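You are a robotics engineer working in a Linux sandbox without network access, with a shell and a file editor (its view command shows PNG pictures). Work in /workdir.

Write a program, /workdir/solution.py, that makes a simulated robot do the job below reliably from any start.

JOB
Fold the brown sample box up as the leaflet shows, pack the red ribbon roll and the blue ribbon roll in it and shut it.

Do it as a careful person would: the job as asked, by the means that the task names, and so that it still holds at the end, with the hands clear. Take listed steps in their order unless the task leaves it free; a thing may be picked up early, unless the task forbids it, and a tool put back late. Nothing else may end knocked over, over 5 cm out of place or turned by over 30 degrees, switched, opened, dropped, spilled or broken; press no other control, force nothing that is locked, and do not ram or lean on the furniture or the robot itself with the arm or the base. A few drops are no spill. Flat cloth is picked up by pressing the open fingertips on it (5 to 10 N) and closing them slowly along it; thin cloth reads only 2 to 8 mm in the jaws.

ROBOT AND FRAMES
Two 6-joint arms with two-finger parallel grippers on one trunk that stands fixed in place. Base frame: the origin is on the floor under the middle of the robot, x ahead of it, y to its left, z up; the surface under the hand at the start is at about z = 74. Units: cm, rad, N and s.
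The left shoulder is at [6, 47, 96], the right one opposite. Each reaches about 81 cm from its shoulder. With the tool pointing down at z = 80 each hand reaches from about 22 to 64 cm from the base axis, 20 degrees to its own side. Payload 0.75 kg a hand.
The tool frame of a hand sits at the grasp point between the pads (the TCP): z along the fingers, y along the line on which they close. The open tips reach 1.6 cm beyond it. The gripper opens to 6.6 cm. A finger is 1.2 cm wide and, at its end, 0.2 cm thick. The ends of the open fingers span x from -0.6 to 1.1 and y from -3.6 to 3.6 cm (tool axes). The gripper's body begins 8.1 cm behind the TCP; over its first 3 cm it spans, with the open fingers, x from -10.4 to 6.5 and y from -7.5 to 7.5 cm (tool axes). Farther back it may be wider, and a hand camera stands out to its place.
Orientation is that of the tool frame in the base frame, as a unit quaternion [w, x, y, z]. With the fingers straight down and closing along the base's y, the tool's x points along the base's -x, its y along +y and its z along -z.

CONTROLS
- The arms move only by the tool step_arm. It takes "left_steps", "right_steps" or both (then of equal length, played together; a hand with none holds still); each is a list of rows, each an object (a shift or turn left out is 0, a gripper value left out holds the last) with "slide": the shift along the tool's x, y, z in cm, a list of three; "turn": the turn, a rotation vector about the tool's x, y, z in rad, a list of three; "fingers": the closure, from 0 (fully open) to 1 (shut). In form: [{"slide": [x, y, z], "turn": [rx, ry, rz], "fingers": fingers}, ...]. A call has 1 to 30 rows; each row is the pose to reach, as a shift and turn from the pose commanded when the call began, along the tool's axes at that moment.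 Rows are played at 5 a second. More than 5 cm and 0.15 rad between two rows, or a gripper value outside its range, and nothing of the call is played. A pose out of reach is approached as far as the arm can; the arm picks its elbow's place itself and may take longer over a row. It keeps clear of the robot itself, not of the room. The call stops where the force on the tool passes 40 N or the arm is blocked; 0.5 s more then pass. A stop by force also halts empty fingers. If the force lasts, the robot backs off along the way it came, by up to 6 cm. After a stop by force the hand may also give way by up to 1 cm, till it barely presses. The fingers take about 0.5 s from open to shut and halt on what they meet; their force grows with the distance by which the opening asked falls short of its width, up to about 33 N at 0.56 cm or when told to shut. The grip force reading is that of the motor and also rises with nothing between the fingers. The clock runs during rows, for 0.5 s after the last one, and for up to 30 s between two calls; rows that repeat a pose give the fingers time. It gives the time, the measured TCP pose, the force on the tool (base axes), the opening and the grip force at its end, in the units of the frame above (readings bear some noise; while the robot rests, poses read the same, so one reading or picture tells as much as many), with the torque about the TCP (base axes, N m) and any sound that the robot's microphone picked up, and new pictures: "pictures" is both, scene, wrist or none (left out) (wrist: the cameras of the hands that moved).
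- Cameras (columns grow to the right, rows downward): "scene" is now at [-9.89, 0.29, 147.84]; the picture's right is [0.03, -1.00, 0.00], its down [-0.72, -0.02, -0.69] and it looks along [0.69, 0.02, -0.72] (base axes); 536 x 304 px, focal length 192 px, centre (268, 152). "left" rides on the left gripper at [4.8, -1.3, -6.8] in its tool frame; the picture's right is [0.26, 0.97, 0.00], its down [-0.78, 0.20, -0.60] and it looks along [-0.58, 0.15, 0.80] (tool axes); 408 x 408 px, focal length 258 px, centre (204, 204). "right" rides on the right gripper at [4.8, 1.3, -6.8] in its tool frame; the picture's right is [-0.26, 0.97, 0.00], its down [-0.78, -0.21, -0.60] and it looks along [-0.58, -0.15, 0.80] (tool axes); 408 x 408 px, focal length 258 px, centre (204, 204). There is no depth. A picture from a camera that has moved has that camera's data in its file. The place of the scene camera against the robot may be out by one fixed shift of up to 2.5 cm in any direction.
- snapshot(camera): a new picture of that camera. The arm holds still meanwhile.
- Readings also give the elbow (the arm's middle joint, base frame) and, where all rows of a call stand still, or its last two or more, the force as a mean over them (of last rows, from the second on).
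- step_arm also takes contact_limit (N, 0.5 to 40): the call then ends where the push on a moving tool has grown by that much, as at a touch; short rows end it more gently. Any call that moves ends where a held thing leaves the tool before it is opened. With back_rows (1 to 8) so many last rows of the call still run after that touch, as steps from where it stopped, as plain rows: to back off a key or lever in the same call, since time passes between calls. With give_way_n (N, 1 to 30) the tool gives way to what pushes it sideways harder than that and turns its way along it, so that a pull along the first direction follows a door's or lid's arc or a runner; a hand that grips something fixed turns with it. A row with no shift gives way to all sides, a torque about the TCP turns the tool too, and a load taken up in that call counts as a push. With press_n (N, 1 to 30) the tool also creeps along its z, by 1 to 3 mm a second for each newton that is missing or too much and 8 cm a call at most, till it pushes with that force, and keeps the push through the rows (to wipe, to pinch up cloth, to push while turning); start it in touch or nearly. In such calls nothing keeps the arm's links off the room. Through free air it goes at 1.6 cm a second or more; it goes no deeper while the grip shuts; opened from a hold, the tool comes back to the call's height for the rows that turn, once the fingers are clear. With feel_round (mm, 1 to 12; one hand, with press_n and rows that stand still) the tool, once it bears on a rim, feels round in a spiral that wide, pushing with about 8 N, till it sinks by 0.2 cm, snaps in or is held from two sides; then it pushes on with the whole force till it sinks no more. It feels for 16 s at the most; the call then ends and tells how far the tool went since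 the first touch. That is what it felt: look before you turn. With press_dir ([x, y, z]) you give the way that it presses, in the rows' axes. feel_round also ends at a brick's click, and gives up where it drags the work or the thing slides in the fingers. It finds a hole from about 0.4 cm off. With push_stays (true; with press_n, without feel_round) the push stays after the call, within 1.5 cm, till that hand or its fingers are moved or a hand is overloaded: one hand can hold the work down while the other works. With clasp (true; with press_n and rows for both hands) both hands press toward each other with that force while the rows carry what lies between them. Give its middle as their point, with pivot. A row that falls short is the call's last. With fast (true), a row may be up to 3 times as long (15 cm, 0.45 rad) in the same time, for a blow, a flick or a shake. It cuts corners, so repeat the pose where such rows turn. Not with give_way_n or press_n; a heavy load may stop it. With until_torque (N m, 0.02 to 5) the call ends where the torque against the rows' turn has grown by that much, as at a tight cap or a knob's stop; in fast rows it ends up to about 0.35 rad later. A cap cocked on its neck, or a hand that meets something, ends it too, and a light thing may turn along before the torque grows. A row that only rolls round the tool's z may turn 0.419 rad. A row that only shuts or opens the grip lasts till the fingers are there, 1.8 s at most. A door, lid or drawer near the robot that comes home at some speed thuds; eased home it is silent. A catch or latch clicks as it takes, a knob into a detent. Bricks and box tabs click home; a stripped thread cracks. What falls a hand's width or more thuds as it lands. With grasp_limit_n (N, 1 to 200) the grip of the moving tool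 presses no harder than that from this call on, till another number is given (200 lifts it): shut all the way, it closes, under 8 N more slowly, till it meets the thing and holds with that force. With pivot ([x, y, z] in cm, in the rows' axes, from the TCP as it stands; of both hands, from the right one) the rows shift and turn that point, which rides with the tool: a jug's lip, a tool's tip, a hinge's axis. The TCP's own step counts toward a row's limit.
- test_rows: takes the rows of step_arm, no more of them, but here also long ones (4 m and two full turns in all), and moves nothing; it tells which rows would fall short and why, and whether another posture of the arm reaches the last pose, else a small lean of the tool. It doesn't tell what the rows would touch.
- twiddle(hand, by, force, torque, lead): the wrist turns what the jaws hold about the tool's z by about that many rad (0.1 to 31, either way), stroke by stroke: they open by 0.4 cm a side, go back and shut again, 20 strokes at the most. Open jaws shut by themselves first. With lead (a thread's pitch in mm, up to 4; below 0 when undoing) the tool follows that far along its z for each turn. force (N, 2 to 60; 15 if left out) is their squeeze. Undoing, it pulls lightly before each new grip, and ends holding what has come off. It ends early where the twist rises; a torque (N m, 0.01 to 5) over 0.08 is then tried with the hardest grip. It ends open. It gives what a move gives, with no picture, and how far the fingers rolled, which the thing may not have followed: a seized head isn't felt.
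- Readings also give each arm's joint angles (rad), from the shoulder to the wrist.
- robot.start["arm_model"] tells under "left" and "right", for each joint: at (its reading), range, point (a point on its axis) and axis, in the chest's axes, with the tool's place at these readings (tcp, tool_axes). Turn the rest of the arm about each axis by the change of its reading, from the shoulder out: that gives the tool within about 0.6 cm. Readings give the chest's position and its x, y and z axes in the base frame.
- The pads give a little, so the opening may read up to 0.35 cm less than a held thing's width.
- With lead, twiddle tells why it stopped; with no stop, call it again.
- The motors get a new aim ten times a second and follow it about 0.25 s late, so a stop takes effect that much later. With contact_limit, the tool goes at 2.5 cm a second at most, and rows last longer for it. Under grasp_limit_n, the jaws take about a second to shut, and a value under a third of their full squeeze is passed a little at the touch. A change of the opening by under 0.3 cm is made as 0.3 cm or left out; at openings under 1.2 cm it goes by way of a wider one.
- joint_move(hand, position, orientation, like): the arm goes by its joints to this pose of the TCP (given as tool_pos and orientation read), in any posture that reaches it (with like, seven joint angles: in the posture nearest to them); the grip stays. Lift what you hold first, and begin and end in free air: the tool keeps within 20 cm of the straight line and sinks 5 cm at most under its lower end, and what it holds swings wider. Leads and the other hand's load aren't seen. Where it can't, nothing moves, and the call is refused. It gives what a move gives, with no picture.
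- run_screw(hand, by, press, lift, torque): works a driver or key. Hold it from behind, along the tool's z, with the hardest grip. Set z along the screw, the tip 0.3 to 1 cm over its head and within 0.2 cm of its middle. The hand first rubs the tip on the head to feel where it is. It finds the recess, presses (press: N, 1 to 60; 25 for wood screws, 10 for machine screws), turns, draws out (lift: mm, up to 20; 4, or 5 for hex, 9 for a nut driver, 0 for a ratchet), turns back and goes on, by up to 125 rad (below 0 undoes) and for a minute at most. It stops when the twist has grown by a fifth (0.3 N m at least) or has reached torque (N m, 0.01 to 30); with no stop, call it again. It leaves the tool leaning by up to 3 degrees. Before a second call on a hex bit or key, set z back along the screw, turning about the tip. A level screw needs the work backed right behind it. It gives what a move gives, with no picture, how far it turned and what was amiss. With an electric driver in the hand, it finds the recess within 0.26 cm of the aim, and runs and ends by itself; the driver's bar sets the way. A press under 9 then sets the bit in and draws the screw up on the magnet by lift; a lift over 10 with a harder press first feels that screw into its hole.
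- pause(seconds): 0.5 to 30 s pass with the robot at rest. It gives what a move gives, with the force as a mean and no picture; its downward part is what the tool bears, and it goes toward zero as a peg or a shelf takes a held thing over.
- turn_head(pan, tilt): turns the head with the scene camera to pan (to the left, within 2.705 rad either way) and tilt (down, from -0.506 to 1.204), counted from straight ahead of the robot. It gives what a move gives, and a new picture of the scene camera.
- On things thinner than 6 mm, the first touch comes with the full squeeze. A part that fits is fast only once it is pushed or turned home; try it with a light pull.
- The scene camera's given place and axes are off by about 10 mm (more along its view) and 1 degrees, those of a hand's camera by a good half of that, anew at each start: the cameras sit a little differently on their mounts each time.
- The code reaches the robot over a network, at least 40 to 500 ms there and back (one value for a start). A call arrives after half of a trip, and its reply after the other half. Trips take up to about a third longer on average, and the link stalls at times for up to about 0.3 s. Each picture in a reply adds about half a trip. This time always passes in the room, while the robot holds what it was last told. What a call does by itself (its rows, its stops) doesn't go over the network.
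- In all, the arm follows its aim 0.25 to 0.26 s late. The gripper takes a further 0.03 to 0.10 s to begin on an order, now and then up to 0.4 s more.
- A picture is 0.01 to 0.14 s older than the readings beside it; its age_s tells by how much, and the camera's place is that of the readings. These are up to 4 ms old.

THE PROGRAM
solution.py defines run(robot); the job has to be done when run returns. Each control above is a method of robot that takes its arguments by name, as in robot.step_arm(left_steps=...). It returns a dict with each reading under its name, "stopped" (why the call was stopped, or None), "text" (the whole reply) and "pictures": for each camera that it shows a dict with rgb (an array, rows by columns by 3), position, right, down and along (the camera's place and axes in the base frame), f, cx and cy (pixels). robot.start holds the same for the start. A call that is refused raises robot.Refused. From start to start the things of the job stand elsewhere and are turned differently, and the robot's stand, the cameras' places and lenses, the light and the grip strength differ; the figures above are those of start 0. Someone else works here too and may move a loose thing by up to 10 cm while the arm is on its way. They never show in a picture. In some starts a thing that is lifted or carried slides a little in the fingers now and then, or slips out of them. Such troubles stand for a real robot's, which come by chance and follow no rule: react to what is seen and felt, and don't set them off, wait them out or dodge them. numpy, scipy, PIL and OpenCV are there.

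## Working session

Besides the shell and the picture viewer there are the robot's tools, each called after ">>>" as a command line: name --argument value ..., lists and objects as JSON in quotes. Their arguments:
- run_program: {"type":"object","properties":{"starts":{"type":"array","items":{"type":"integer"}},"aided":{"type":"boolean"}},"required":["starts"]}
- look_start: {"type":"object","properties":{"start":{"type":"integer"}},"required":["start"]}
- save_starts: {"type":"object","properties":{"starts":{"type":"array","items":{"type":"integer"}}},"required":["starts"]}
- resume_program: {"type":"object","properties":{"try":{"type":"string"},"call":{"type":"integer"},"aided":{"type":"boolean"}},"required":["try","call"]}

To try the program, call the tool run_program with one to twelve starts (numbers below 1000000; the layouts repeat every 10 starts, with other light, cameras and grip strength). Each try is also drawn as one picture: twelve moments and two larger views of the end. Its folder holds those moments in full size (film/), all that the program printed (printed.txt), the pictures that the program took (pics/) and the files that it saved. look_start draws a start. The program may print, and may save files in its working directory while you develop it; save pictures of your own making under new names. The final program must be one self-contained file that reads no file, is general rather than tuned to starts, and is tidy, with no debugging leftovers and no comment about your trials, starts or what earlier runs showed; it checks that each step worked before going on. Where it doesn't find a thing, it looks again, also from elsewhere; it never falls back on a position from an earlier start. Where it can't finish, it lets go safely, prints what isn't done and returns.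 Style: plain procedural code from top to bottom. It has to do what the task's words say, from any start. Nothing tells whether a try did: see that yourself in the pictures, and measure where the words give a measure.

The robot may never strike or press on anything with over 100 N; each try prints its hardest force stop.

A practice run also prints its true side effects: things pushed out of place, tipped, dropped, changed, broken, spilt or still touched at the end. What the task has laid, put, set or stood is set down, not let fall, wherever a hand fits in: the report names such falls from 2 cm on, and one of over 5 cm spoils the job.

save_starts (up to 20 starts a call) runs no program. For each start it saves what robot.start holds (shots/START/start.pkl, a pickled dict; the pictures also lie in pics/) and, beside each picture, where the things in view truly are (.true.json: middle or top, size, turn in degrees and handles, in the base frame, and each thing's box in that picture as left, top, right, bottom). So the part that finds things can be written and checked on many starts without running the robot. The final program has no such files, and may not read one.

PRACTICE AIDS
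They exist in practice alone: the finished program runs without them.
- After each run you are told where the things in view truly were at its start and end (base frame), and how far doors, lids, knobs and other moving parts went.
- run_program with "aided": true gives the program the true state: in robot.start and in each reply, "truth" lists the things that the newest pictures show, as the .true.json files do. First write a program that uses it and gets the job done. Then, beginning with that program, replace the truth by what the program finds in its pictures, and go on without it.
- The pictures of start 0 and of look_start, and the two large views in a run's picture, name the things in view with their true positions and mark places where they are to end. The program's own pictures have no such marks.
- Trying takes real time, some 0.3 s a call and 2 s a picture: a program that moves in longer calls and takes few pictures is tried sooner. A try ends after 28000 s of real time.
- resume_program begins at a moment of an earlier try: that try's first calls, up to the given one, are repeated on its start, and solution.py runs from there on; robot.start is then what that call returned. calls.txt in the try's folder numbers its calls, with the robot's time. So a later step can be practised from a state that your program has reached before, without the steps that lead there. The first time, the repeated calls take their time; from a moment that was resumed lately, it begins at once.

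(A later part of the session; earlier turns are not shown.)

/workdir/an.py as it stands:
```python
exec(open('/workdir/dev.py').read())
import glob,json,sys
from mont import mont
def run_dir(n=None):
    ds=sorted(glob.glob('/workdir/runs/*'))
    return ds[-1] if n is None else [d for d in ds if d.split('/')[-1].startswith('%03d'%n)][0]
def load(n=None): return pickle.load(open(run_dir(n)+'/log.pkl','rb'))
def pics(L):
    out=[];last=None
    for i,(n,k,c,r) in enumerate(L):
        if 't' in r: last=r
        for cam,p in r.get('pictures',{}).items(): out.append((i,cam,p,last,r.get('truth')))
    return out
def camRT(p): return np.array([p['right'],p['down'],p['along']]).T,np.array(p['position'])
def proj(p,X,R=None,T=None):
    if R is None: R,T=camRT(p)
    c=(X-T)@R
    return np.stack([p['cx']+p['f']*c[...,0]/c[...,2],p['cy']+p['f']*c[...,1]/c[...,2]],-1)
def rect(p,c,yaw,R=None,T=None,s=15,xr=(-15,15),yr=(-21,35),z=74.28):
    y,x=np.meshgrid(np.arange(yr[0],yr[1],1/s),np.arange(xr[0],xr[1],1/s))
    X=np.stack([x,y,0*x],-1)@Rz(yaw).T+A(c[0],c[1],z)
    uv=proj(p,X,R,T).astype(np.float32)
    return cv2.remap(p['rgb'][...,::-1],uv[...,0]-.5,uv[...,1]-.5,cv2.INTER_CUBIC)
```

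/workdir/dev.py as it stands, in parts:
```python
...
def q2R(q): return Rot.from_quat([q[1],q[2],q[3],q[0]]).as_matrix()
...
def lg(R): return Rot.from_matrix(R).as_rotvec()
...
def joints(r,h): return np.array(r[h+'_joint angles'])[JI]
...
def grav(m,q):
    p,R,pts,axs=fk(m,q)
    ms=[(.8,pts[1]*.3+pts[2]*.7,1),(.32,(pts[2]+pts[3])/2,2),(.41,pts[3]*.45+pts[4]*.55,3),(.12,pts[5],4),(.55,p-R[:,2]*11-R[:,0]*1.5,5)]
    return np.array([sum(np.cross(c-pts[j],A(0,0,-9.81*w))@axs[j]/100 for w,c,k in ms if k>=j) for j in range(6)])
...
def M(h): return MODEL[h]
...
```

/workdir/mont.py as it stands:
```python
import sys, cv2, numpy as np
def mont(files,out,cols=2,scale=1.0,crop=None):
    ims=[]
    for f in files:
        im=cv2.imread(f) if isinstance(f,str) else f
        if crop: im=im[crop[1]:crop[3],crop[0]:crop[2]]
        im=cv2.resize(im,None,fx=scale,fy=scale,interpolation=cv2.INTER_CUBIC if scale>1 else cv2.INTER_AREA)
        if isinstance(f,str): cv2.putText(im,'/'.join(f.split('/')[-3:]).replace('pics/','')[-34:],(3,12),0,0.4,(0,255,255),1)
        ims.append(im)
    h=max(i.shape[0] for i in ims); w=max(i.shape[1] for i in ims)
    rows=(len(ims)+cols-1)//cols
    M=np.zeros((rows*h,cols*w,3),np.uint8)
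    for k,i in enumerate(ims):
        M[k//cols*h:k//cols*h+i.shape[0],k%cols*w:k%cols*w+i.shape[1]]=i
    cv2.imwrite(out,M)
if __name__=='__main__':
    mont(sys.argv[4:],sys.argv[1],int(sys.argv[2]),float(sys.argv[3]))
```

View /workdir/v/m.png

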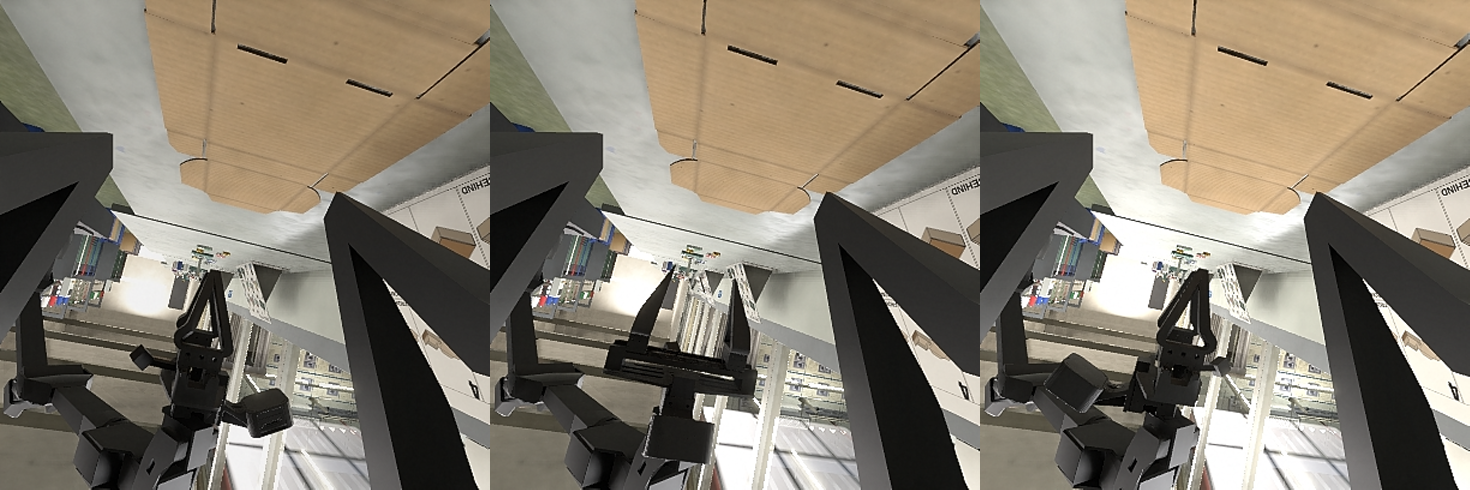

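```bash
cd /workdir
cat > lib.py <<'EOF'
from types import SimpleNamespace

import cv2
import numpy as np
from scipy.optimize import least_squares
from scipy.spatial.transform import Rotation

HANDS = ('left', 'right')
OTHER = {'left': 'right', 'right': 'left'}
MIRROR = {'left': -1, 'right': 1}
TABLE = 74.0
UP = np.array([0., 0., 1.])
TIP = np.array([.39, 0., 1.6])          # midway between the fingertips, tool frame
FULL_GAP = 6.6
SAG = np.radians([.3, .16, .17, .3, .3, 0])         # give of each joint per N m
DRAG = np.radians([.22, .75, .55, .3, .3, .35])     # lag of each joint from friction
S = SimpleNamespace()                   # what is known of robot and work


class GiveUp(Exception):
    pass


# ---------------------------------------------------------------- geometry

def vec(*a):
    return np.array(a, float)


def unit(v):
    return v / np.linalg.norm(v)


def rot(v):
    return cv2.Rodrigues(np.asarray(v, float))[0]


def rotvec(R):
    return Rotation.from_matrix(R).as_rotvec()


def about(axis, degrees):
    return rot(np.asarray(axis, float) * np.radians(degrees))


def rz(a):
    c, s = np.cos(a), np.sin(a)
    return np.array([[c, -s, 0], [s, c, 0], [0, 0, 1]])


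def ry(a):
    c, s = np.cos(a), np.sin(a)
    return np.array([[c, 0, s], [0, 1, 0], [-s, 0, c]])


def frame(z, y):
    """Tool orientation with the fingers along z, closing along y."""
    z = unit(np.asarray(z, float))
    y = unit(y - z * (y @ z))
    return np.array([np.cross(y, z), y, z]).T


# ---------------------------------------------------------------- arm model

def read_arm(model):
    point, at = np.array(model['point']), model['at']
    upper, fore = point[3] - point[1], point[5] - point[3]
    radial = np.cross(model['axis'][1], UP)
    return SimpleNamespace(
        shoulder=point[1] + np.round(S.now['chest position']),
        upper=np.linalg.norm(upper), fore=np.linalg.norm(fore),
        hand=np.linalg.norm(model['tcp'] - point[5]),
        bend=np.arctan2(upper @ radial, upper[2]) - at[1],
        limits=np.delete(model['range'], 2, 0), offset=np.zeros(6))


def chain(h, q):
    """TCP, orientation, and a point on each joint's axis with that axis."""
    arm, s = S.arm[h], MIRROR[h]
    waist = rz(s * q[0])
    fore = waist @ ry(q[1] + q[2])
    rolled = fore @ rz(s * q[3])
    R = rolled @ ry(q[4]) @ rz(s * q[5])
    elbow = arm.shoulder + arm.upper * (waist @ ry(q[1] + arm.bend))[:, 2]
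    wrist = elbow + arm.fore * fore[:, 2]
    points = np.array([arm.shoulder, arm.shoulder, elbow, wrist, wrist, wrist])
    axes = np.array([s * UP, waist[:, 1], waist[:, 1], s * fore[:, 2], rolled[:, 1], s * R[:, 2]])
    return wrist + arm.hand * R[:, 2], R, points, axes


def solve(h, tip, R):
    """Joint angles that put the fingertips there, or None if too far."""
    arm, s = S.arm[h], MIRROR[h]
    w = tip - R @ TIP - arm.hand * R[:, 2] - arm.shoulder
    d = np.linalg.norm(w)
    if not 8 < d < arm.upper + arm.fore:
        return None
    azimuth, line = np.arctan2(w[1], w[0]), np.arccos(w[2] / d)
    a1 = line - np.arccos((d * d + arm.upper ** 2 - arm.fore ** 2) / (2 * d * arm.upper))
    a2 = line + np.arccos((d * d + arm.fore ** 2 - arm.upper ** 2) / (2 * d * arm.fore))
    m = (rz(azimuth) @ ry(a2)).T @ R
    return vec(s * azimuth, a1 - arm.bend, a2 - a1 + arm.bend, s * np.arctan2(m[1, 2], m[0, 2]),
               np.arccos(np.clip(m[2, 2], -1, 1)), s * np.arctan2(m[2, 1], -m[2, 0]))


def ease(h, q):
    """How far (rad) the posture is from a joint's end, a stretched elbow or a straight wrist."""
    if q is None:
        return -1.
    low, high = S.arm[h].limits.T
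    return min((q - low).min(), (high - q).min(), (q[2] - .3) / 2, q[4] - .2)


def weight_torque(h, q):
    p, R, points, axes = chain(h, q)
    masses = ((.8, .3 * points[1] + .7 * points[2], 1), (.32, .75 * points[2] + .25 * points[3], 2),
              (.41, .22 * points[2] + .78 * points[3], 3), (.12, points[4], 4),
              (.55, p - 11 * R[:, 2] - 1.5 * R[:, 0], 5))
    torque = np.zeros(6)
    for mass, centre, last in masses:
        moment = np.cross(centre - points[:last + 1], -.0981 * mass * UP)
        torque[:last + 1] += (moment * axes[:last + 1]).sum(1)
    return torque


def hand_balls(gap):
    """The hand as balls (x, y, z, radius) in the tool frame."""
    balls = [(0, y, -9.8, 1.9) for y in (-6, -4, -2, 0, 2, 4, 6)]
    balls += [(0, 0, z, 3.3) for z in (-13, -16.5, -20)]
    balls += [(-4.5, 0, -12, 2.6), (-7.7, 0, -11, 3), (2.5, 0, -9.5, 2.2), (4.8, 0, -8.2, 2.5)]
    for s in (-1, 1):
        balls += [(x, s * (gap / 2 + y), z, r) for x, y, z, r in
                  ((.3, .6, -.2, .9), (.2, 1.1, -2, 1.4), (.1, 1.5, -4.2, 1.8), (0, 1.8, -6.8, 2.1))]
    return np.array(balls, float)


def arm_balls(h, q, gap):
    p, R, points, _ = chain(h, q)
    hand = hand_balls(gap)
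    hand[:, :3] = hand[:, :3] @ R.T + p
    fore = [(*(points[3] + k * (points[2] - points[3])), 3) for k in (.15, .3, .45, .6)]
    return np.vstack([hand, fore])


def ball_gap(a, b):
    return (np.linalg.norm(a[:, None, :3] - b[None, :, :3], axis=2) - a[:, None, 3] - b[None, :, 3]).min()


def room_gap(balls):
    """Clearance of a hand, fingers aside, from the table and from the robot's deck."""
    body = balls[balls[:, 3] > 1.85]
    deck = np.hypot(np.maximum(body[:, 0] - 18, 0), np.maximum(body[:, 2] - 83, 0))
    return (np.minimum(body[:, 2] - TABLE, deck) - body[:, 3]).min()
EOF
cat > t1.py <<'EOF'
exec(open('an.py').read()); G0=G
import importlib; lib={}; exec(open('lib.py').read(),lib); S=lib['S']
st=pickle.load(open('shots/1/start.pkl','rb')); S.now=st
S.arm={h:lib['read_arm'](st['arm_model'][h]) for h in('left','right')}
print(S.arm['left'])
L=load(7)
for n,k,c,r in L[::9]:
  if 't' in r:
    for h in('left','right'):
        q=joints(r,h); p,R,_,_=lib['chain'](h,q); q2=lib['solve'](h,p+R@lib['TIP'],R)
        print((p-r[h+'_tool_pos']).round(2),np.degrees(lg(R@q2R(r[h+'_orientation']).T)).round(2),np.abs(q2-q).max().round(4),np.abs(lib['weight_torque'](h,q)-grav(M(h),q)).max().round(2))
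ims=[]
for i,cam,p,r,t in [p for p in pics(L) if p[1]=='left'][-6:-3]:
    im=cv2.resize(p['rgb'][...,::-1],None,fx=3,fy=3,interpolation=cv2.INTER_CUBIC); im=np.clip((im/255.)**.6*255,0,255).astype(np.uint8)
    b=lib['arm_balls']('right',joints(r,'right'),r['right_finger_gap']); uv=proj(p,b[:,:3]); d=(b[:,:3]-p['position'])@np.array(p['along'])
    for (u,v),rr in zip(uv,b[:,3]/d*p['f']): cv2.circle(im,(int(u*3),int(v*3)),int(rr*3),(0,255,0),1)
    ims.append(im[640:1224,280:800][::-1,::-1])
mont(ims,'v/m.png',3)
EOF
python3 t1.py
```

```text
namespace(shoulder=array([ 6., 47., 96.]), upper=np.float64(30.58403832066655), fore=np.float64(30.002378239066317), hand=np.float64(19.972829043478043), bend=np.float64(0.19593576757587103), limits=array([[-3.05,  3.05],
       [-1.82,  1.22],
       [ 0.03,  3.11],
       [-3.05,  3.05],
       [-1.83,  2.2 ],
       [-3.05,  3.05]]), offset=array([0., 0., 0., 0., 0., 0.]))
[-0.03  0.06  0.  ] [0.07 0.11 0.11] 0.0 0.16
[ 0.04  0.03 -0.01] [0.11 0.09 0.11] 0.0 0.15
[-0.03 -0.03 -0.04] [-0.1   0.13  0.01] 0.0 0.16
[-0.03 -0.03  0.02] [-0.12  0.09  0.05] 0.0 0.12
[0.01 0.03 0.02] [ 0.01 -0.02  0.  ] 0.0 0.15
[ 0.04 -0.01  0.03] [-0.02 -0.12 -0.01] 0.0 0.16
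[0.05 0.05 0.03] [ 0.11 -0.18  0.06] 0.0 0.15
[-0.   -0.03  0.08] [ 0.03 -0.05 -0.01] 0.0 0.16
```

View /workdir/v/m.png

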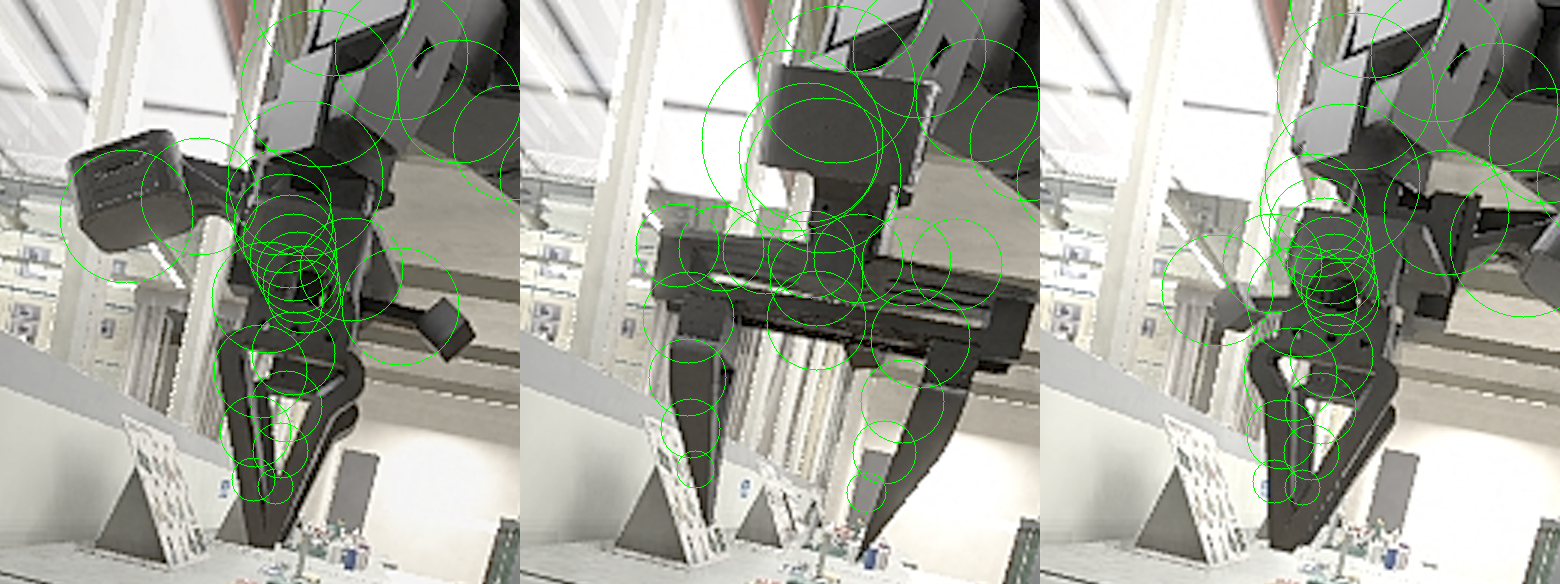

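```bash
cd /workdir && cat lib.py && cat dev.py
```

```text
from types import SimpleNamespace

import cv2
import numpy as np
from scipy.optimize import least_squares
from scipy.spatial.transform import Rotation

HANDS = ('left', 'right')
OTHER = {'left': 'right', 'right': 'left'}
MIRROR = {'left': -1, 'right': 1}
TABLE = 74.0
UP = np.array([0., 0., 1.])
TIP = np.array([.39, 0., 1.6])          # midway between the fingertips, tool frame
FULL_GAP = 6.6
SAG = np.radians([.3, .16, .17, .3, .3, 0])         # give of each joint per N m
DRAG = np.radians([.22, .75, .55, .3, .3, .35])     # lag of each joint from friction
S = SimpleNamespace()                   # what is known of robot and work


class GiveUp(Exception):
    pass


# ---------------------------------------------------------------- geometry

def vec(*a):
    return np.array(a, float)


def unit(v):
    return v / np.linalg.norm(v)


def rot(v):
    return cv2.Rodrigues(np.asarray(v, float))[0]


def rotvec(R):
    return Rotation.from_matrix(R).as_rotvec()


def about(axis, degrees):
    return rot(np.asarray(axis, float) * np.radians(degrees))


def rz(a):
    c, s = np.cos(a), np.sin(a)
    return np.array([[c, -s, 0], [s, c, 0], [0, 0, 1]])


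def ry(a):
    c, s = np.cos(a), np.sin(a)
    return np.array([[c, 0, s], [0, 1, 0], [-s, 0, c]])


def frame(z, y):
    """Tool orientation with the fingers along z, closing along y."""
    z = unit(np.asarray(z, float))
    y = unit(y - z * (y @ z))
    return np.array([np.cross(y, z), y, z]).T


# ---------------------------------------------------------------- arm model

def read_arm(model):
    point, at = np.array(model['point']), model['at']
    upper, fore = point[3] - point[1], point[5] - point[3]
    radial = np.cross(model['axis'][1], UP)
    return SimpleNamespace(
        shoulder=point[1] + np.round(S.now['chest position']),
        upper=np.linalg.norm(upper), fore=np.linalg.norm(fore),
        hand=np.linalg.norm(model['tcp'] - point[5]),
        bend=np.arctan2(upper @ radial, upper[2]) - at[1],
        limits=np.delete(model['range'], 2, 0), offset=np.zeros(6))


def chain(h, q):
    """TCP, orientation, and a point on each joint's axis with that axis."""
    arm, s = S.arm[h], MIRROR[h]
    waist = rz(s * q[0])
    fore = waist @ ry(q[1] + q[2])
    rolled = fore @ rz(s * q[3])
    R = rolled @ ry(q[4]) @ rz(s * q[5])
    elbow = arm.shoulder + arm.upper * (waist @ ry(q[1] + arm.bend))[:, 2]
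    wrist = elbow + arm.fore * fore[:, 2]
    points = np.array([arm.shoulder, arm.shoulder, elbow, wrist, wrist, wrist])
    axes = np.array([s * UP, waist[:, 1], waist[:, 1], s * fore[:, 2], rolled[:, 1], s * R[:, 2]])
    return wrist + arm.hand * R[:, 2], R, points, axes


def solve(h, tip, R):
    """Joint angles that put the fingertips there, or None if too far."""
    arm, s = S.arm[h], MIRROR[h]
    w = tip - R @ TIP - arm.hand * R[:, 2] - arm.shoulder
    d = np.linalg.norm(w)
    if not 8 < d < arm.upper + arm.fore:
        return None
    azimuth, line = np.arctan2(w[1], w[0]), np.arccos(w[2] / d)
    a1 = line - np.arccos((d * d + arm.upper ** 2 - arm.fore ** 2) / (2 * d * arm.upper))
    a2 = line + np.arccos((d * d + arm.fore ** 2 - arm.upper ** 2) / (2 * d * arm.fore))
    m = (rz(azimuth) @ ry(a2)).T @ R
    return vec(s * azimuth, a1 - arm.bend, a2 - a1 + arm.bend, s * np.arctan2(m[1, 2], m[0, 2]),
               np.arccos(np.clip(m[2, 2], -1, 1)), s * np.arctan2(m[2, 1], -m[2, 0]))


def ease(h, q):
    """How far (rad) the posture is from a joint's end, a stretched elbow or a straight wrist."""
    if q is None:
        return -1.
    low, high = S.arm[h].limits.T
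    return min((q - low).min(), (high - q).min(), (q[2] - .3) / 2, q[4] - .2)


def weight_torque(h, q):
    p, R, points, axes = chain(h, q)
    masses = ((.8, .3 * points[1] + .7 * points[2], 1), (.32, .75 * points[2] + .25 * points[3], 2),
              (.41, .22 * points[2] + .78 * points[3], 3), (.12, points[4], 4),
              (.55, p - 11 * R[:, 2] - 1.5 * R[:, 0], 5))
    torque = np.zeros(6)
    for mass, centre, last in masses:
        moment = np.cross(centre - points[:last + 1], -.0981 * mass * UP)
        torque[:last + 1] += (moment * axes[:last + 1]).sum(1)
    return torque


def hand_balls(gap):
    """The hand as balls (x, y, z, radius) in the tool frame."""
    balls = [(0, y, -9.8, 1.9) for y in (-6, -4, -2, 0, 2, 4, 6)]
    balls += [(0, 0, z, 3.3) for z in (-13, -16.5, -20)]
    balls += [(-4.5, 0, -12, 2.6), (-7.7, 0, -11, 3), (2.5, 0, -9.5, 2.2), (4.8, 0, -8.2, 2.5)]
    for s in (-1, 1):
        balls += [(x, s * (gap / 2 + y), z, r) for x, y, z, r in
                  ((.3, .6, -.2, .9), (.2, 1.1, -2, 1.4), (.1, 1.5, -4.2, 1.8), (0, 1.8, -6.8, 2.1))]
    return np.array(balls, float)


def arm_balls(h, q, gap):
    p, R, points, _ = chain(h, q)
    hand = hand_balls(gap)
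    hand[:, :3] = hand[:, :3] @ R.T + p
    fore = [(*(points[3] + k * (points[2] - points[3])), 3) for k in (.15, .3, .45, .6)]
    return np.vstack([hand, fore])


def ball_gap(a, b):
    return (np.linalg.norm(a[:, None, :3] - b[None, :, :3], axis=2) - a[:, None, 3] - b[None, :, 3]).min()


def room_gap(balls):
    """Clearance of a hand, fingers aside, from the table and from the robot's deck."""
    body = balls[balls[:, 3] > 1.85]
    deck = np.hypot(np.maximum(body[:, 0] - 18, 0), np.maximum(body[:, 2] - 83, 0))
    return (np.minimum(body[:, 2] - TABLE, deck) - body[:, 3]).min()
import numpy as np, pickle, cv2
from scipy.spatial.transform import Rotation as Rot
np.set_printoptions(precision=2,suppress=True,linewidth=160)
def q2R(q): return Rot.from_quat([q[1],q[2],q[3],q[0]]).as_matrix()
def R2q(R):
    q=Rot.from_matrix(R).as_quat(); return [float(q[3]),float(q[0]),float(q[1]),float(q[2])]
def rv(v): return Rot.from_rotvec(v).as_matrix()
def lg(R): return Rot.from_matrix(R).as_rotvec()
def Rx(a): return rv([np.radians(a),0,0])
def Ry(a): return rv([0,np.radians(a),0])
def Rz(a): return rv([0,0,np.radians(a)])
A=lambda *a: np.array(a,float)
DOWN=np.diag([-1.,1,-1])
def ori(yaw=0,pitch=0,roll=0): return Rz(yaw)@Ry(-pitch)@DOWN@Rz(roll)
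class S: pass
G=S(); G.log=[]; G.cmd={}; G.f={'left':0,'right':0}
def call(name,**k):
    r=getattr(G.robot,name)(**k)
    if 't' in r: G.r=r
    G.log.append((name,k,{h:(c[0].copy(),c[1].copy()) for h,c in G.cmd.items()},r))
    if r.get('truth'): G.truth.update({t['name'].replace('brown sample box','').strip():t for t in r['truth']})
    if r.get('stopped'): print('STOP',name,r['stopped'])
    return r
def begin(robot):
    G.robot=robot; G.r=robot.start; G.truth={}
    G.log.append(('start',{},{},robot.start))
    if robot.start.get('truth'): G.truth.update({t['name'].replace('brown sample box','').strip():t for t in robot.start['truth']})
    for h in('left','right'):
        sync(h); q=G.qt[h]; G.cmd[h]=fk(M(h),q-SAG*grav(M(h),q))[:2]
def save(): pickle.dump(G.log,open('log.pkl','wb'))
def pose(h): return A(*G.r[h+'_tool_pos']),q2R(G.r[h+'_orientation'])
def jm(h,p,R,**k):
    old=G.cmd[h]; G.cmd[h]=(A(*p),R)
    try: return call('joint_move',hand=h,position=[float(x) for x in p],orientation=R2q(R),**k)
    except G.robot.Refused as e:
        G.cmd[h]=old; print('refused',h,p,e)
def interp(p0,R0,way,dl,da):
    out=[]
    for p,R in way:
        p=A(*p); w=lg(R0.T@R); n=max(1,int(np.ceil(max(np.linalg.norm(p-p0)/dl,np.linalg.norm(w)/da))))
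        out+=[(p0+(p-p0)*i/n,R0@rv(w*i/n)) for i in range(1,n+1)]
        p0,R0=p,R
    return out
def go(h,way,dl=3.,da=.12,f=None,hold=0,**k):
    rows=interp(*G.cmd[h],way,dl,da); rows+=[rows[-1]]*hold
    if f is not None: G.f[h]=f
    for i in range(0,len(rows),30):
        p0,R0=G.cmd[h]; ch=rows[i:i+30]
        st=[{'slide':(R0.T@(p-p0)).tolist(),'turn':lg(R0.T@R).tolist(),'fingers':G.f[h]} for p,R in ch]
        G.cmd[h]=ch[-1]
        r=call('step_arm',**{h+'_steps':st},**k)
        if r['stopped']: break
    return r
def rep(h,tag=''):
    p,R=pose(h); c,Rc=G.cmd[h]
    print(tag,h[0],'p',p,'p-c',p-c,'rot',np.degrees(lg(R@Rc.T)).round(1),'F',A(*G.r[h+'_force']).round(1),'gap',G.r[h+'_finger_gap'])
def snap(c): return call('snapshot',camera=c)
SH={'left side':'LS','right side':'RS','left front ear':'LFE','right front ear':'RFE','left back ear':'LBE','right back ear':'RBE','front wall':'FW','wall top':'WT','inner wall':'IW','back wall':'BW','lid':'LID','left lid wing':'LW','right lid wing':'RW','lid flap':'FL'}
def tr(tag='',*cams):
    T={t['name'].replace('brown sample box','').strip():t for cam in cams or ['scene'] for t in snap(cam).get('truth',[])}
    b=T.get('',{})
    if b: G.c=A(*b['centre'][:2],74); G.B=Rz(b['yaw'])
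    print(tag,'box',b.get('centre'),b.get('yaw'),b.get('tilt'),' '.join(f"{SH[n]}={T[n]['now']:.0f}" for n in SH if n in T and abs(T[n]['now'])>.5),'|',*[SH[n] for n in SH if n not in T])
JI=[0,1,3,4,5,6]
def fk(m,q):
    "tool pose, joint points and axes (base frame) at the six readings q"
    R=np.eye(3);t=np.zeros(3);pts=[];axs=[]
    for j,a in zip(JI,q):
        ax=A(*m['axis'][j]); ax/=np.linalg.norm(ax); pt=A(*m['point'][j])
        pts.append(R@pt+t+A(0,0,96)); axs.append(R@ax)
        Rj=rv(ax*(a-m['at'][j])); t=t+R@(pt-Rj@pt); R=R@Rj
    U,_,V=np.linalg.svd(np.array(m['tool_axes']).T)
    return R@A(*m['tcp'])+t+A(0,0,96),R@U@V,np.array(pts),np.array(axs)
def jac(m,q):
    p,R,pts,axs=fk(m,q); return np.vstack([np.cross(axs,p-pts).T,axs.T])
def joints(r,h): return np.array(r[h+'_joint angles'])[JI]
def ik(m,q,p,R,it=30):
    for _ in range(it):
        p1,R1,pts,axs=fk(m,q); e=np.r_[p-p1,20*lg(R@R1.T)]
        if np.abs(e).max()<1e-3: break
        J=np.vstack([np.cross(axs,p1-pts).T,20*axs.T]); d=np.linalg.solve(J.T@J+.05*np.eye(6),J.T@e); q=q+d*min(1,.4/np.abs(d).max())
    return q,np.linalg.norm(e)
def grav(m,q):
    p,R,pts,axs=fk(m,q)
    ms=[(.8,pts[1]*.3+pts[2]*.7,1),(.32,(pts[2]+pts[3])/2,2),(.41,pts[3]*.45+pts[4]*.55,3),(.12,pts[5],4),(.55,p-R[:,2]*11-R[:,0]*1.5,5)]
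    return np.array([sum(np.cross(c-pts[j],A(0,0,-9.81*w))@axs[j]/100 for w,c,k in ms if k>=j) for j in range(6)])
G.off={'left':np.radians([0.09,0.5,-1.1,-0.65,2.07,0.04]),'right':np.radians([1.,-0.64,0.74,-1.52,-1.13,0.02])}
TIP=A(.39,0,1.6);G.qc={};G.qt={};G.sg={}
SAG=np.radians([0,.16,.17,.3,.3,0]); FR=np.radians([.22,.75,.55,.3,.3,.35])
import pickle as _p
MODEL={'left': {'at': [0.52255, -0.24312, 0.0, 1.9628, 0.00017, 1.4392, 0.51924], 'range': [[-3.05433, 3.05433], [-1.81514, 1.22173], [0.0, 0.0], [0.03491, 3.10669], [-3.05433, 3.05433], [-1.8326, 2.19911], [-3.05433, 3.05433]], 'point': [[6.0, 47.0, -4.8], [6.0, 47.0, 0.0], [6.0, 47.0, 0.0], [4.75, 47.72, 30.55], [21.89, 37.85, 27.59], [30.46, 32.91, 26.1], [30.3, 33.0, 15.63]], 'axis': [[0.0, 0.0, -1.0], [0.4992, 0.8665, 0.0], [0.0, 0.0, 0.0], [0.4992, 0.8665, 0.0], [-0.8569, 0.4936, 0.1483], [0.4991, 0.8665, -0.0002], [0.015, -0.0084, 0.9999]], 'slides': [False, False, False, False, False, False, False], 'tcp': [30.17, 33.08, 6.13], 'tool_axes': [[-0.9999, 0.0025, 0.0142], [0.0026, 1.0, 0.0084], [-0.0142, 0.0084, -0.9999]]}, 'right': {'at': [-0.36739, 0.10577, 0.0, 1.87797, -0.00052, 1.18525, -0.36477], 'range': [[-3.05433, 3.05433], [-1.81514, 1.22173], [0.0, 0.0], [0.03491, 3.10669], [-3.05433, 3.05433], [-1.8326, 2.19911], [-3.05433, 3.05433]], 'point': [[6.0, -47.0, -4.81], [6.0, -47.0, 0.0], [6.0, -47.0, 0.0], [14.48, -50.26, 29.2], [31.58, -56.84, 21.18], [40.13, -60.13, 17.16], [39.86, -60.04, 6.69]], 'axis': [[0.0, 0.0, 1.0], [0.3591, 0.9333, 0.0], [0.0, 0.0, 0.0], [0.3591, 0.9333, 0.0], [0.8548, -0.329, -0.4013], [0.3589, 0.9334, -0.0005], [-0.0258, 0.0094, -0.9996]], 'slides': [False, False, False, False, False, False, False], 'tcp': [39.62, -59.95, -2.8], 'tool_axes': [[-0.9997, 0.0031, 0.025], [0.0033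, 1.0, 0.0093], [-0.025, 0.0094, -0.9996]]}}
def M(h): return MODEL[h]
def tip(h):
    p,R,_,_=fk(M(h),joints(G.r,h)+G.off[h]); return p+R@TIP,R
def sync(h):
    G.cmd[h]=pose(h); G.qt[h]=joints(G.r,h); G.sg[h]=np.zeros(6)
def here(h):
    p,R,_,_=fk(M(h),G.qt[h]+G.off[h]); return p+R@TIP,R
def plan(h,way,dl,da):
    m=M(h); q=G.qt[h]; out=[]; sg=G.sg[h]
    for p,R in interp(*here(h),way,dl,da):
        q1,e=ik(m,q+G.off[h],p-R@TIP,R); q1=q1-G.off[h]
        if e>.05: print('UNREACH',h,p,round(e,2))
        sg=np.clip(sg+(q1-q)/.002,-1,1); q=q1
        out.append((fk(m,q-SAG*grav(m,q)+FR*sg)[:2],q,sg))
    return out
def mv(h,way,dl=3.,da=.11,f=None,hold=0,**k):
    rows=plan(h,way,dl,da) if way else [(G.cmd[h],G.qt[h],G.sg[h])]
    rows+=[rows[-1]]*hold
    fs=np.full(len(rows),G.f[h],float) if f is None else (np.linspace(f[0],f[1],len(rows)) if isinstance(f,tuple) else np.full(len(rows),f,float))
    G.f[h]=float(fs[-1])
    for i in range(0,len(rows),30):
        p0,R0=G.cmd[h]; ch=rows[i:i+30]
        st=[{'slide':(R0.T@(p-p0)).tolist(),'turn':lg(R0.T@R).tolist(),'fingers':float(ff)} for ((p,R),_,_),ff in zip(ch,fs[i:])]
        G.cmd[h],G.qt[h],G.sg[h]=ch[-1]
        r=call('step_arm',**{h+'_steps':st},**k)
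        if r['stopped']: sync(h); break
    return r
def jmt(h,p,R):
    m=M(h); q,e=ik(m,joints(G.r,h),A(*p)-R@TIP,R,100); q=q-G.off[h]
    jm(h,*fk(m,q-SAG*grav(m,q))[:2],like=[float(v) for v in np.insert(q,2,0)]); G.qt[h]=q; G.sg[h]=np.zeros(6)
def rept(h,tag=''):
    p,R=tip(h); c,Rc=here(h)
    print(tag,h[0],'tip',G.B.T@(p-G.c),'err',G.B.T@(p-c),'F',(G.B.T@A(*G.r[h+'_force'])).round(1),'gap',G.r[h+'_finger_gap'],'q5',G.r[h+'_joint angles'][5])
def W(*p): return G.c+G.B@A(*p)
def frame(z,y):
    z=A(*z)/np.linalg.norm(z); y=A(*y); y=y-z*(y@z); y/=np.linalg.norm(y); return np.array([np.cross(y,z),y,z]).T

def press(h,n=6,hold=9,way=[],**k):
    d=G.cmd[h][1].T@A(0,0,-1)
    r=mv(h,way,hold=hold,press_n=n,press_dir=d.tolist(),**k); return r

def up(h,dz=5,f=None):
    "leave contact straight upward, then fix the commanded pose"
    if f is not None: G.f[h]=f
    R=pose(h)[1]; n=int(np.ceil(dz/2))
    call('step_arm',**{h+'_steps':[{'slide':(R.T@A(0,0,dz*k/n)).tolist(),'fingers':G.f[h]} for k in range(1,n+1)]})
    jmt(h,*tip(h))
def roll(h,ax,deg,side,pn,step=2.,**k):
    R=pose(h)[1]; gap=G.r[h+'_finger_gap']; n=max(2,int(np.ceil(abs(deg)/step))); w=R.T@ax*np.radians(deg)
    call('step_arm',**{h+'_steps':[{'turn':(w*i/n).tolist()} for i in range(1,n+1)]},pivot=[.39,side*(gap/2+.1),1.6],press_n=pn,press_dir=(R.T@A(0,0,-1)).tolist(),**k); sync(h)
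def squeeze(h,f,pn,side,n=6,**k):
    R=pose(h)[1]; f0=1-G.r[h+'_finger_gap']/6.6; G.f[h]=f
    call('step_arm',**{h+'_steps':[{'fingers':float(f)}]*n},press_n=pn,press_dir=(R.T@A(0,0,-1)).tolist(),**k); sync(h)
def drag(h,pb,c,yaw,R):
    jmt(h,W(*pb,6),R); mv(h,[(W(*pb,1),R)],f=0,dl=1.5); press(h,8,hold=6); sync(h)
    p0=W(*pb,0); B=Rz(yaw); p1=A(*c,74)+B@A(*pb,0); Rm=pose(h)[1]; w=lg(B@G.B.T); n=int(max(np.linalg.norm(p1-p0)/.6,abs(w[2])/.03))+1
    call('step_arm',**{h+'_steps':[{'slide':(Rm.T@(p1-p0)*i/n).tolist(),'turn':(Rm.T@w*i/n).tolist()} for i in range(1,n+1)]},pivot=TIP.tolist(),press_n=8,press_dir=(Rm.T@A(0,0,-1)).tolist())
    up(h)
def flap(h,hp,o,width,beta,over,name,log=True):
    o=G.B@A(*o,0); hp=W(*hp,0); ax=np.cross(o,A(0,0,1)); sh=A(6,47 if h=='left' else -47,0)
    al=ax*np.sign(ax@(hp-sh)); z=A(0,0,-1)*np.cos(np.radians(beta))+al*np.sin(np.radians(beta))
    R0=frame(z,o)
    if R0[:,0]@al>0: R0=frame(z,-o)
    side=-np.sign(R0[:,1]@o); R=rv(-ax*np.radians(3))@R0
    gap=min(6.6,width+1.7); mid=hp+o*(width+.7-gap/2)
    jmt(h,mid+A(0,0,7),R); mv(h,[(mid+A(0,0,.8),R)],f=1-gap/6.6,dl=1.5)
    def st(t):
        if log: tr((t,G.r[h+'_finger_gap'],round(np.degrees(np.arcsin(-side*tip(h)[1][2,1]))),G.r[h+'_joint angles'][5],G.r[h+'_force']),h)
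    press(h,24,hold=12); sync(h)
    squeeze(h,1,24,side,8,grasp_limit_n=14); st('pinch')
    roll(h,ax,48,side,24); st('roll1')
    squeeze(h,1-gap/6.6,15,side,4); roll(h,ax,-43,side,15,step=4); st('back')
    squeeze(h,1,24,side,8,grasp_limit_n=14); st('pinch2')
    roll(h,ax,38,side,24,step=3); st('roll2')
    squeeze(h,1-gap/6.6,15,side,4); roll(h,ax,-40,side,15,step=4); st('back2')
    squeeze(h,1,20,side,8,grasp_limit_n=25); st('close')
    roll(h,ax,over,side,15,step=3); st('over')
    squeeze(h,.6,8,side,3); roll(h,ax,-over,side,8,step=4); up(h,7); st('free')

def turn(h,ax,deg,py,pn,step=1.,hold=0,f=None,slide=(0,0,0),**k):
    R=pose(h)[1]; n=max(1,int(np.ceil(abs(deg)/step))); w=R.T@ax*np.radians(deg); s=R.T@A(*slide)
    st=[{'turn':(w*i/n).tolist(),'slide':(s*i/n).tolist()} for i in range(1,n+1)]; st+=st[-1:]*hold
    if f is not None:
        G.f[h]=f
        for x in st: x['fingers']=float(f)
    r=call('step_arm',**{h+'_steps':st},pivot=[.39,py,1.6],press_n=pn,press_dir=(R.T@A(0,0,-1)).tolist(),**k); sync(h); return r
def gap(h): return G.r[h+'_finger_gap']
def flap(h,hp,o,width,beta,over,name,pn=28,gl=17,log=True,flip=False):
    o=G.B@A(*o,0); hp=W(*hp,0); ax=np.cross(o,A(0,0,1)); sh=A(6,47 if h=='left' else -47,0)
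    al=ax*np.sign(ax@(hp-sh)); z=A(0,0,-1)*np.cos(np.radians(beta))+al*np.sin(np.radians(beta))
    R0=frame(z,o)
    if (R0[:,0]@al>0)!=flip: R0=frame(z,-o)
    side=-np.sign(R0[:,1]@o); R=rv(-ax*np.radians(6))@R0
    g0=width+1.1; mid=hp+o*(width+.3-g0/2); pic={'pictures':'wrist'} if log else {}
    tilt=lambda: np.degrees(np.arcsin(-side*tip(h)[1][2,1]/np.cos(np.radians(0))))
    mom=lambda: A(*G.r[h+'_moment'])@ax
    def st(t):
        T={SH.get(t['name'].replace('brown sample box','').strip()):t for t in G.r.get('truth',[])}
        print(t,'t%.1f'%tilt(),'g',gap(h),G.r[h+'_grip_force'],'F%.0f M%.2f'%(G.r[h+'_force'][2],mom()),'q5 %.2f'%G.r[h+'_joint angles'][5],'ang',T.get(name,{}).get('now') if G.r.get('pictures') else '')
    jmt(h,mid+A(0,0,7),R); mv(h,[(mid+A(0,0,1.1),R)],f=1-g0/6.6,dl=1.5,grasp_limit_n=gl)
    press(h,10,hold=8); sync(h); turn(h,ax,.1,0,pn,hold=5); m0=mom()
    for i in range(12):
        turn(h,ax,.8,-side*g0/2,pn,hold=1)
        if mom()<m0-.03*pn: break
    t0=tilt()+2; st('level')
    inner=lambda: side*(gap(h)/2+.1)
    for k in range(4):
        turn(h,ax,0,0,pn,hold=8,f=1,grasp_limit_n=gl if k==0 else 25,**pic); st('pinch')
        if gap(h)<1.2: break
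        turn(h,ax,42,inner(),pn,step=1.5 if k==0 else 3,**pic); st('roll')
        turn(h,ax,0,0,15,hold=3,f=max(0,1-(gap(h)+1.2)/6.6))
        turn(h,ax,t0+3-tilt(),inner(),15,step=4)
    turn(h,ax,t0+over-tilt(),inner(),20,step=3,hold=2,**pic); st('over')
    turn(h,ax,t0-tilt(),inner(),10,step=4,f=.75); up(h,7); tr('free',h)
```

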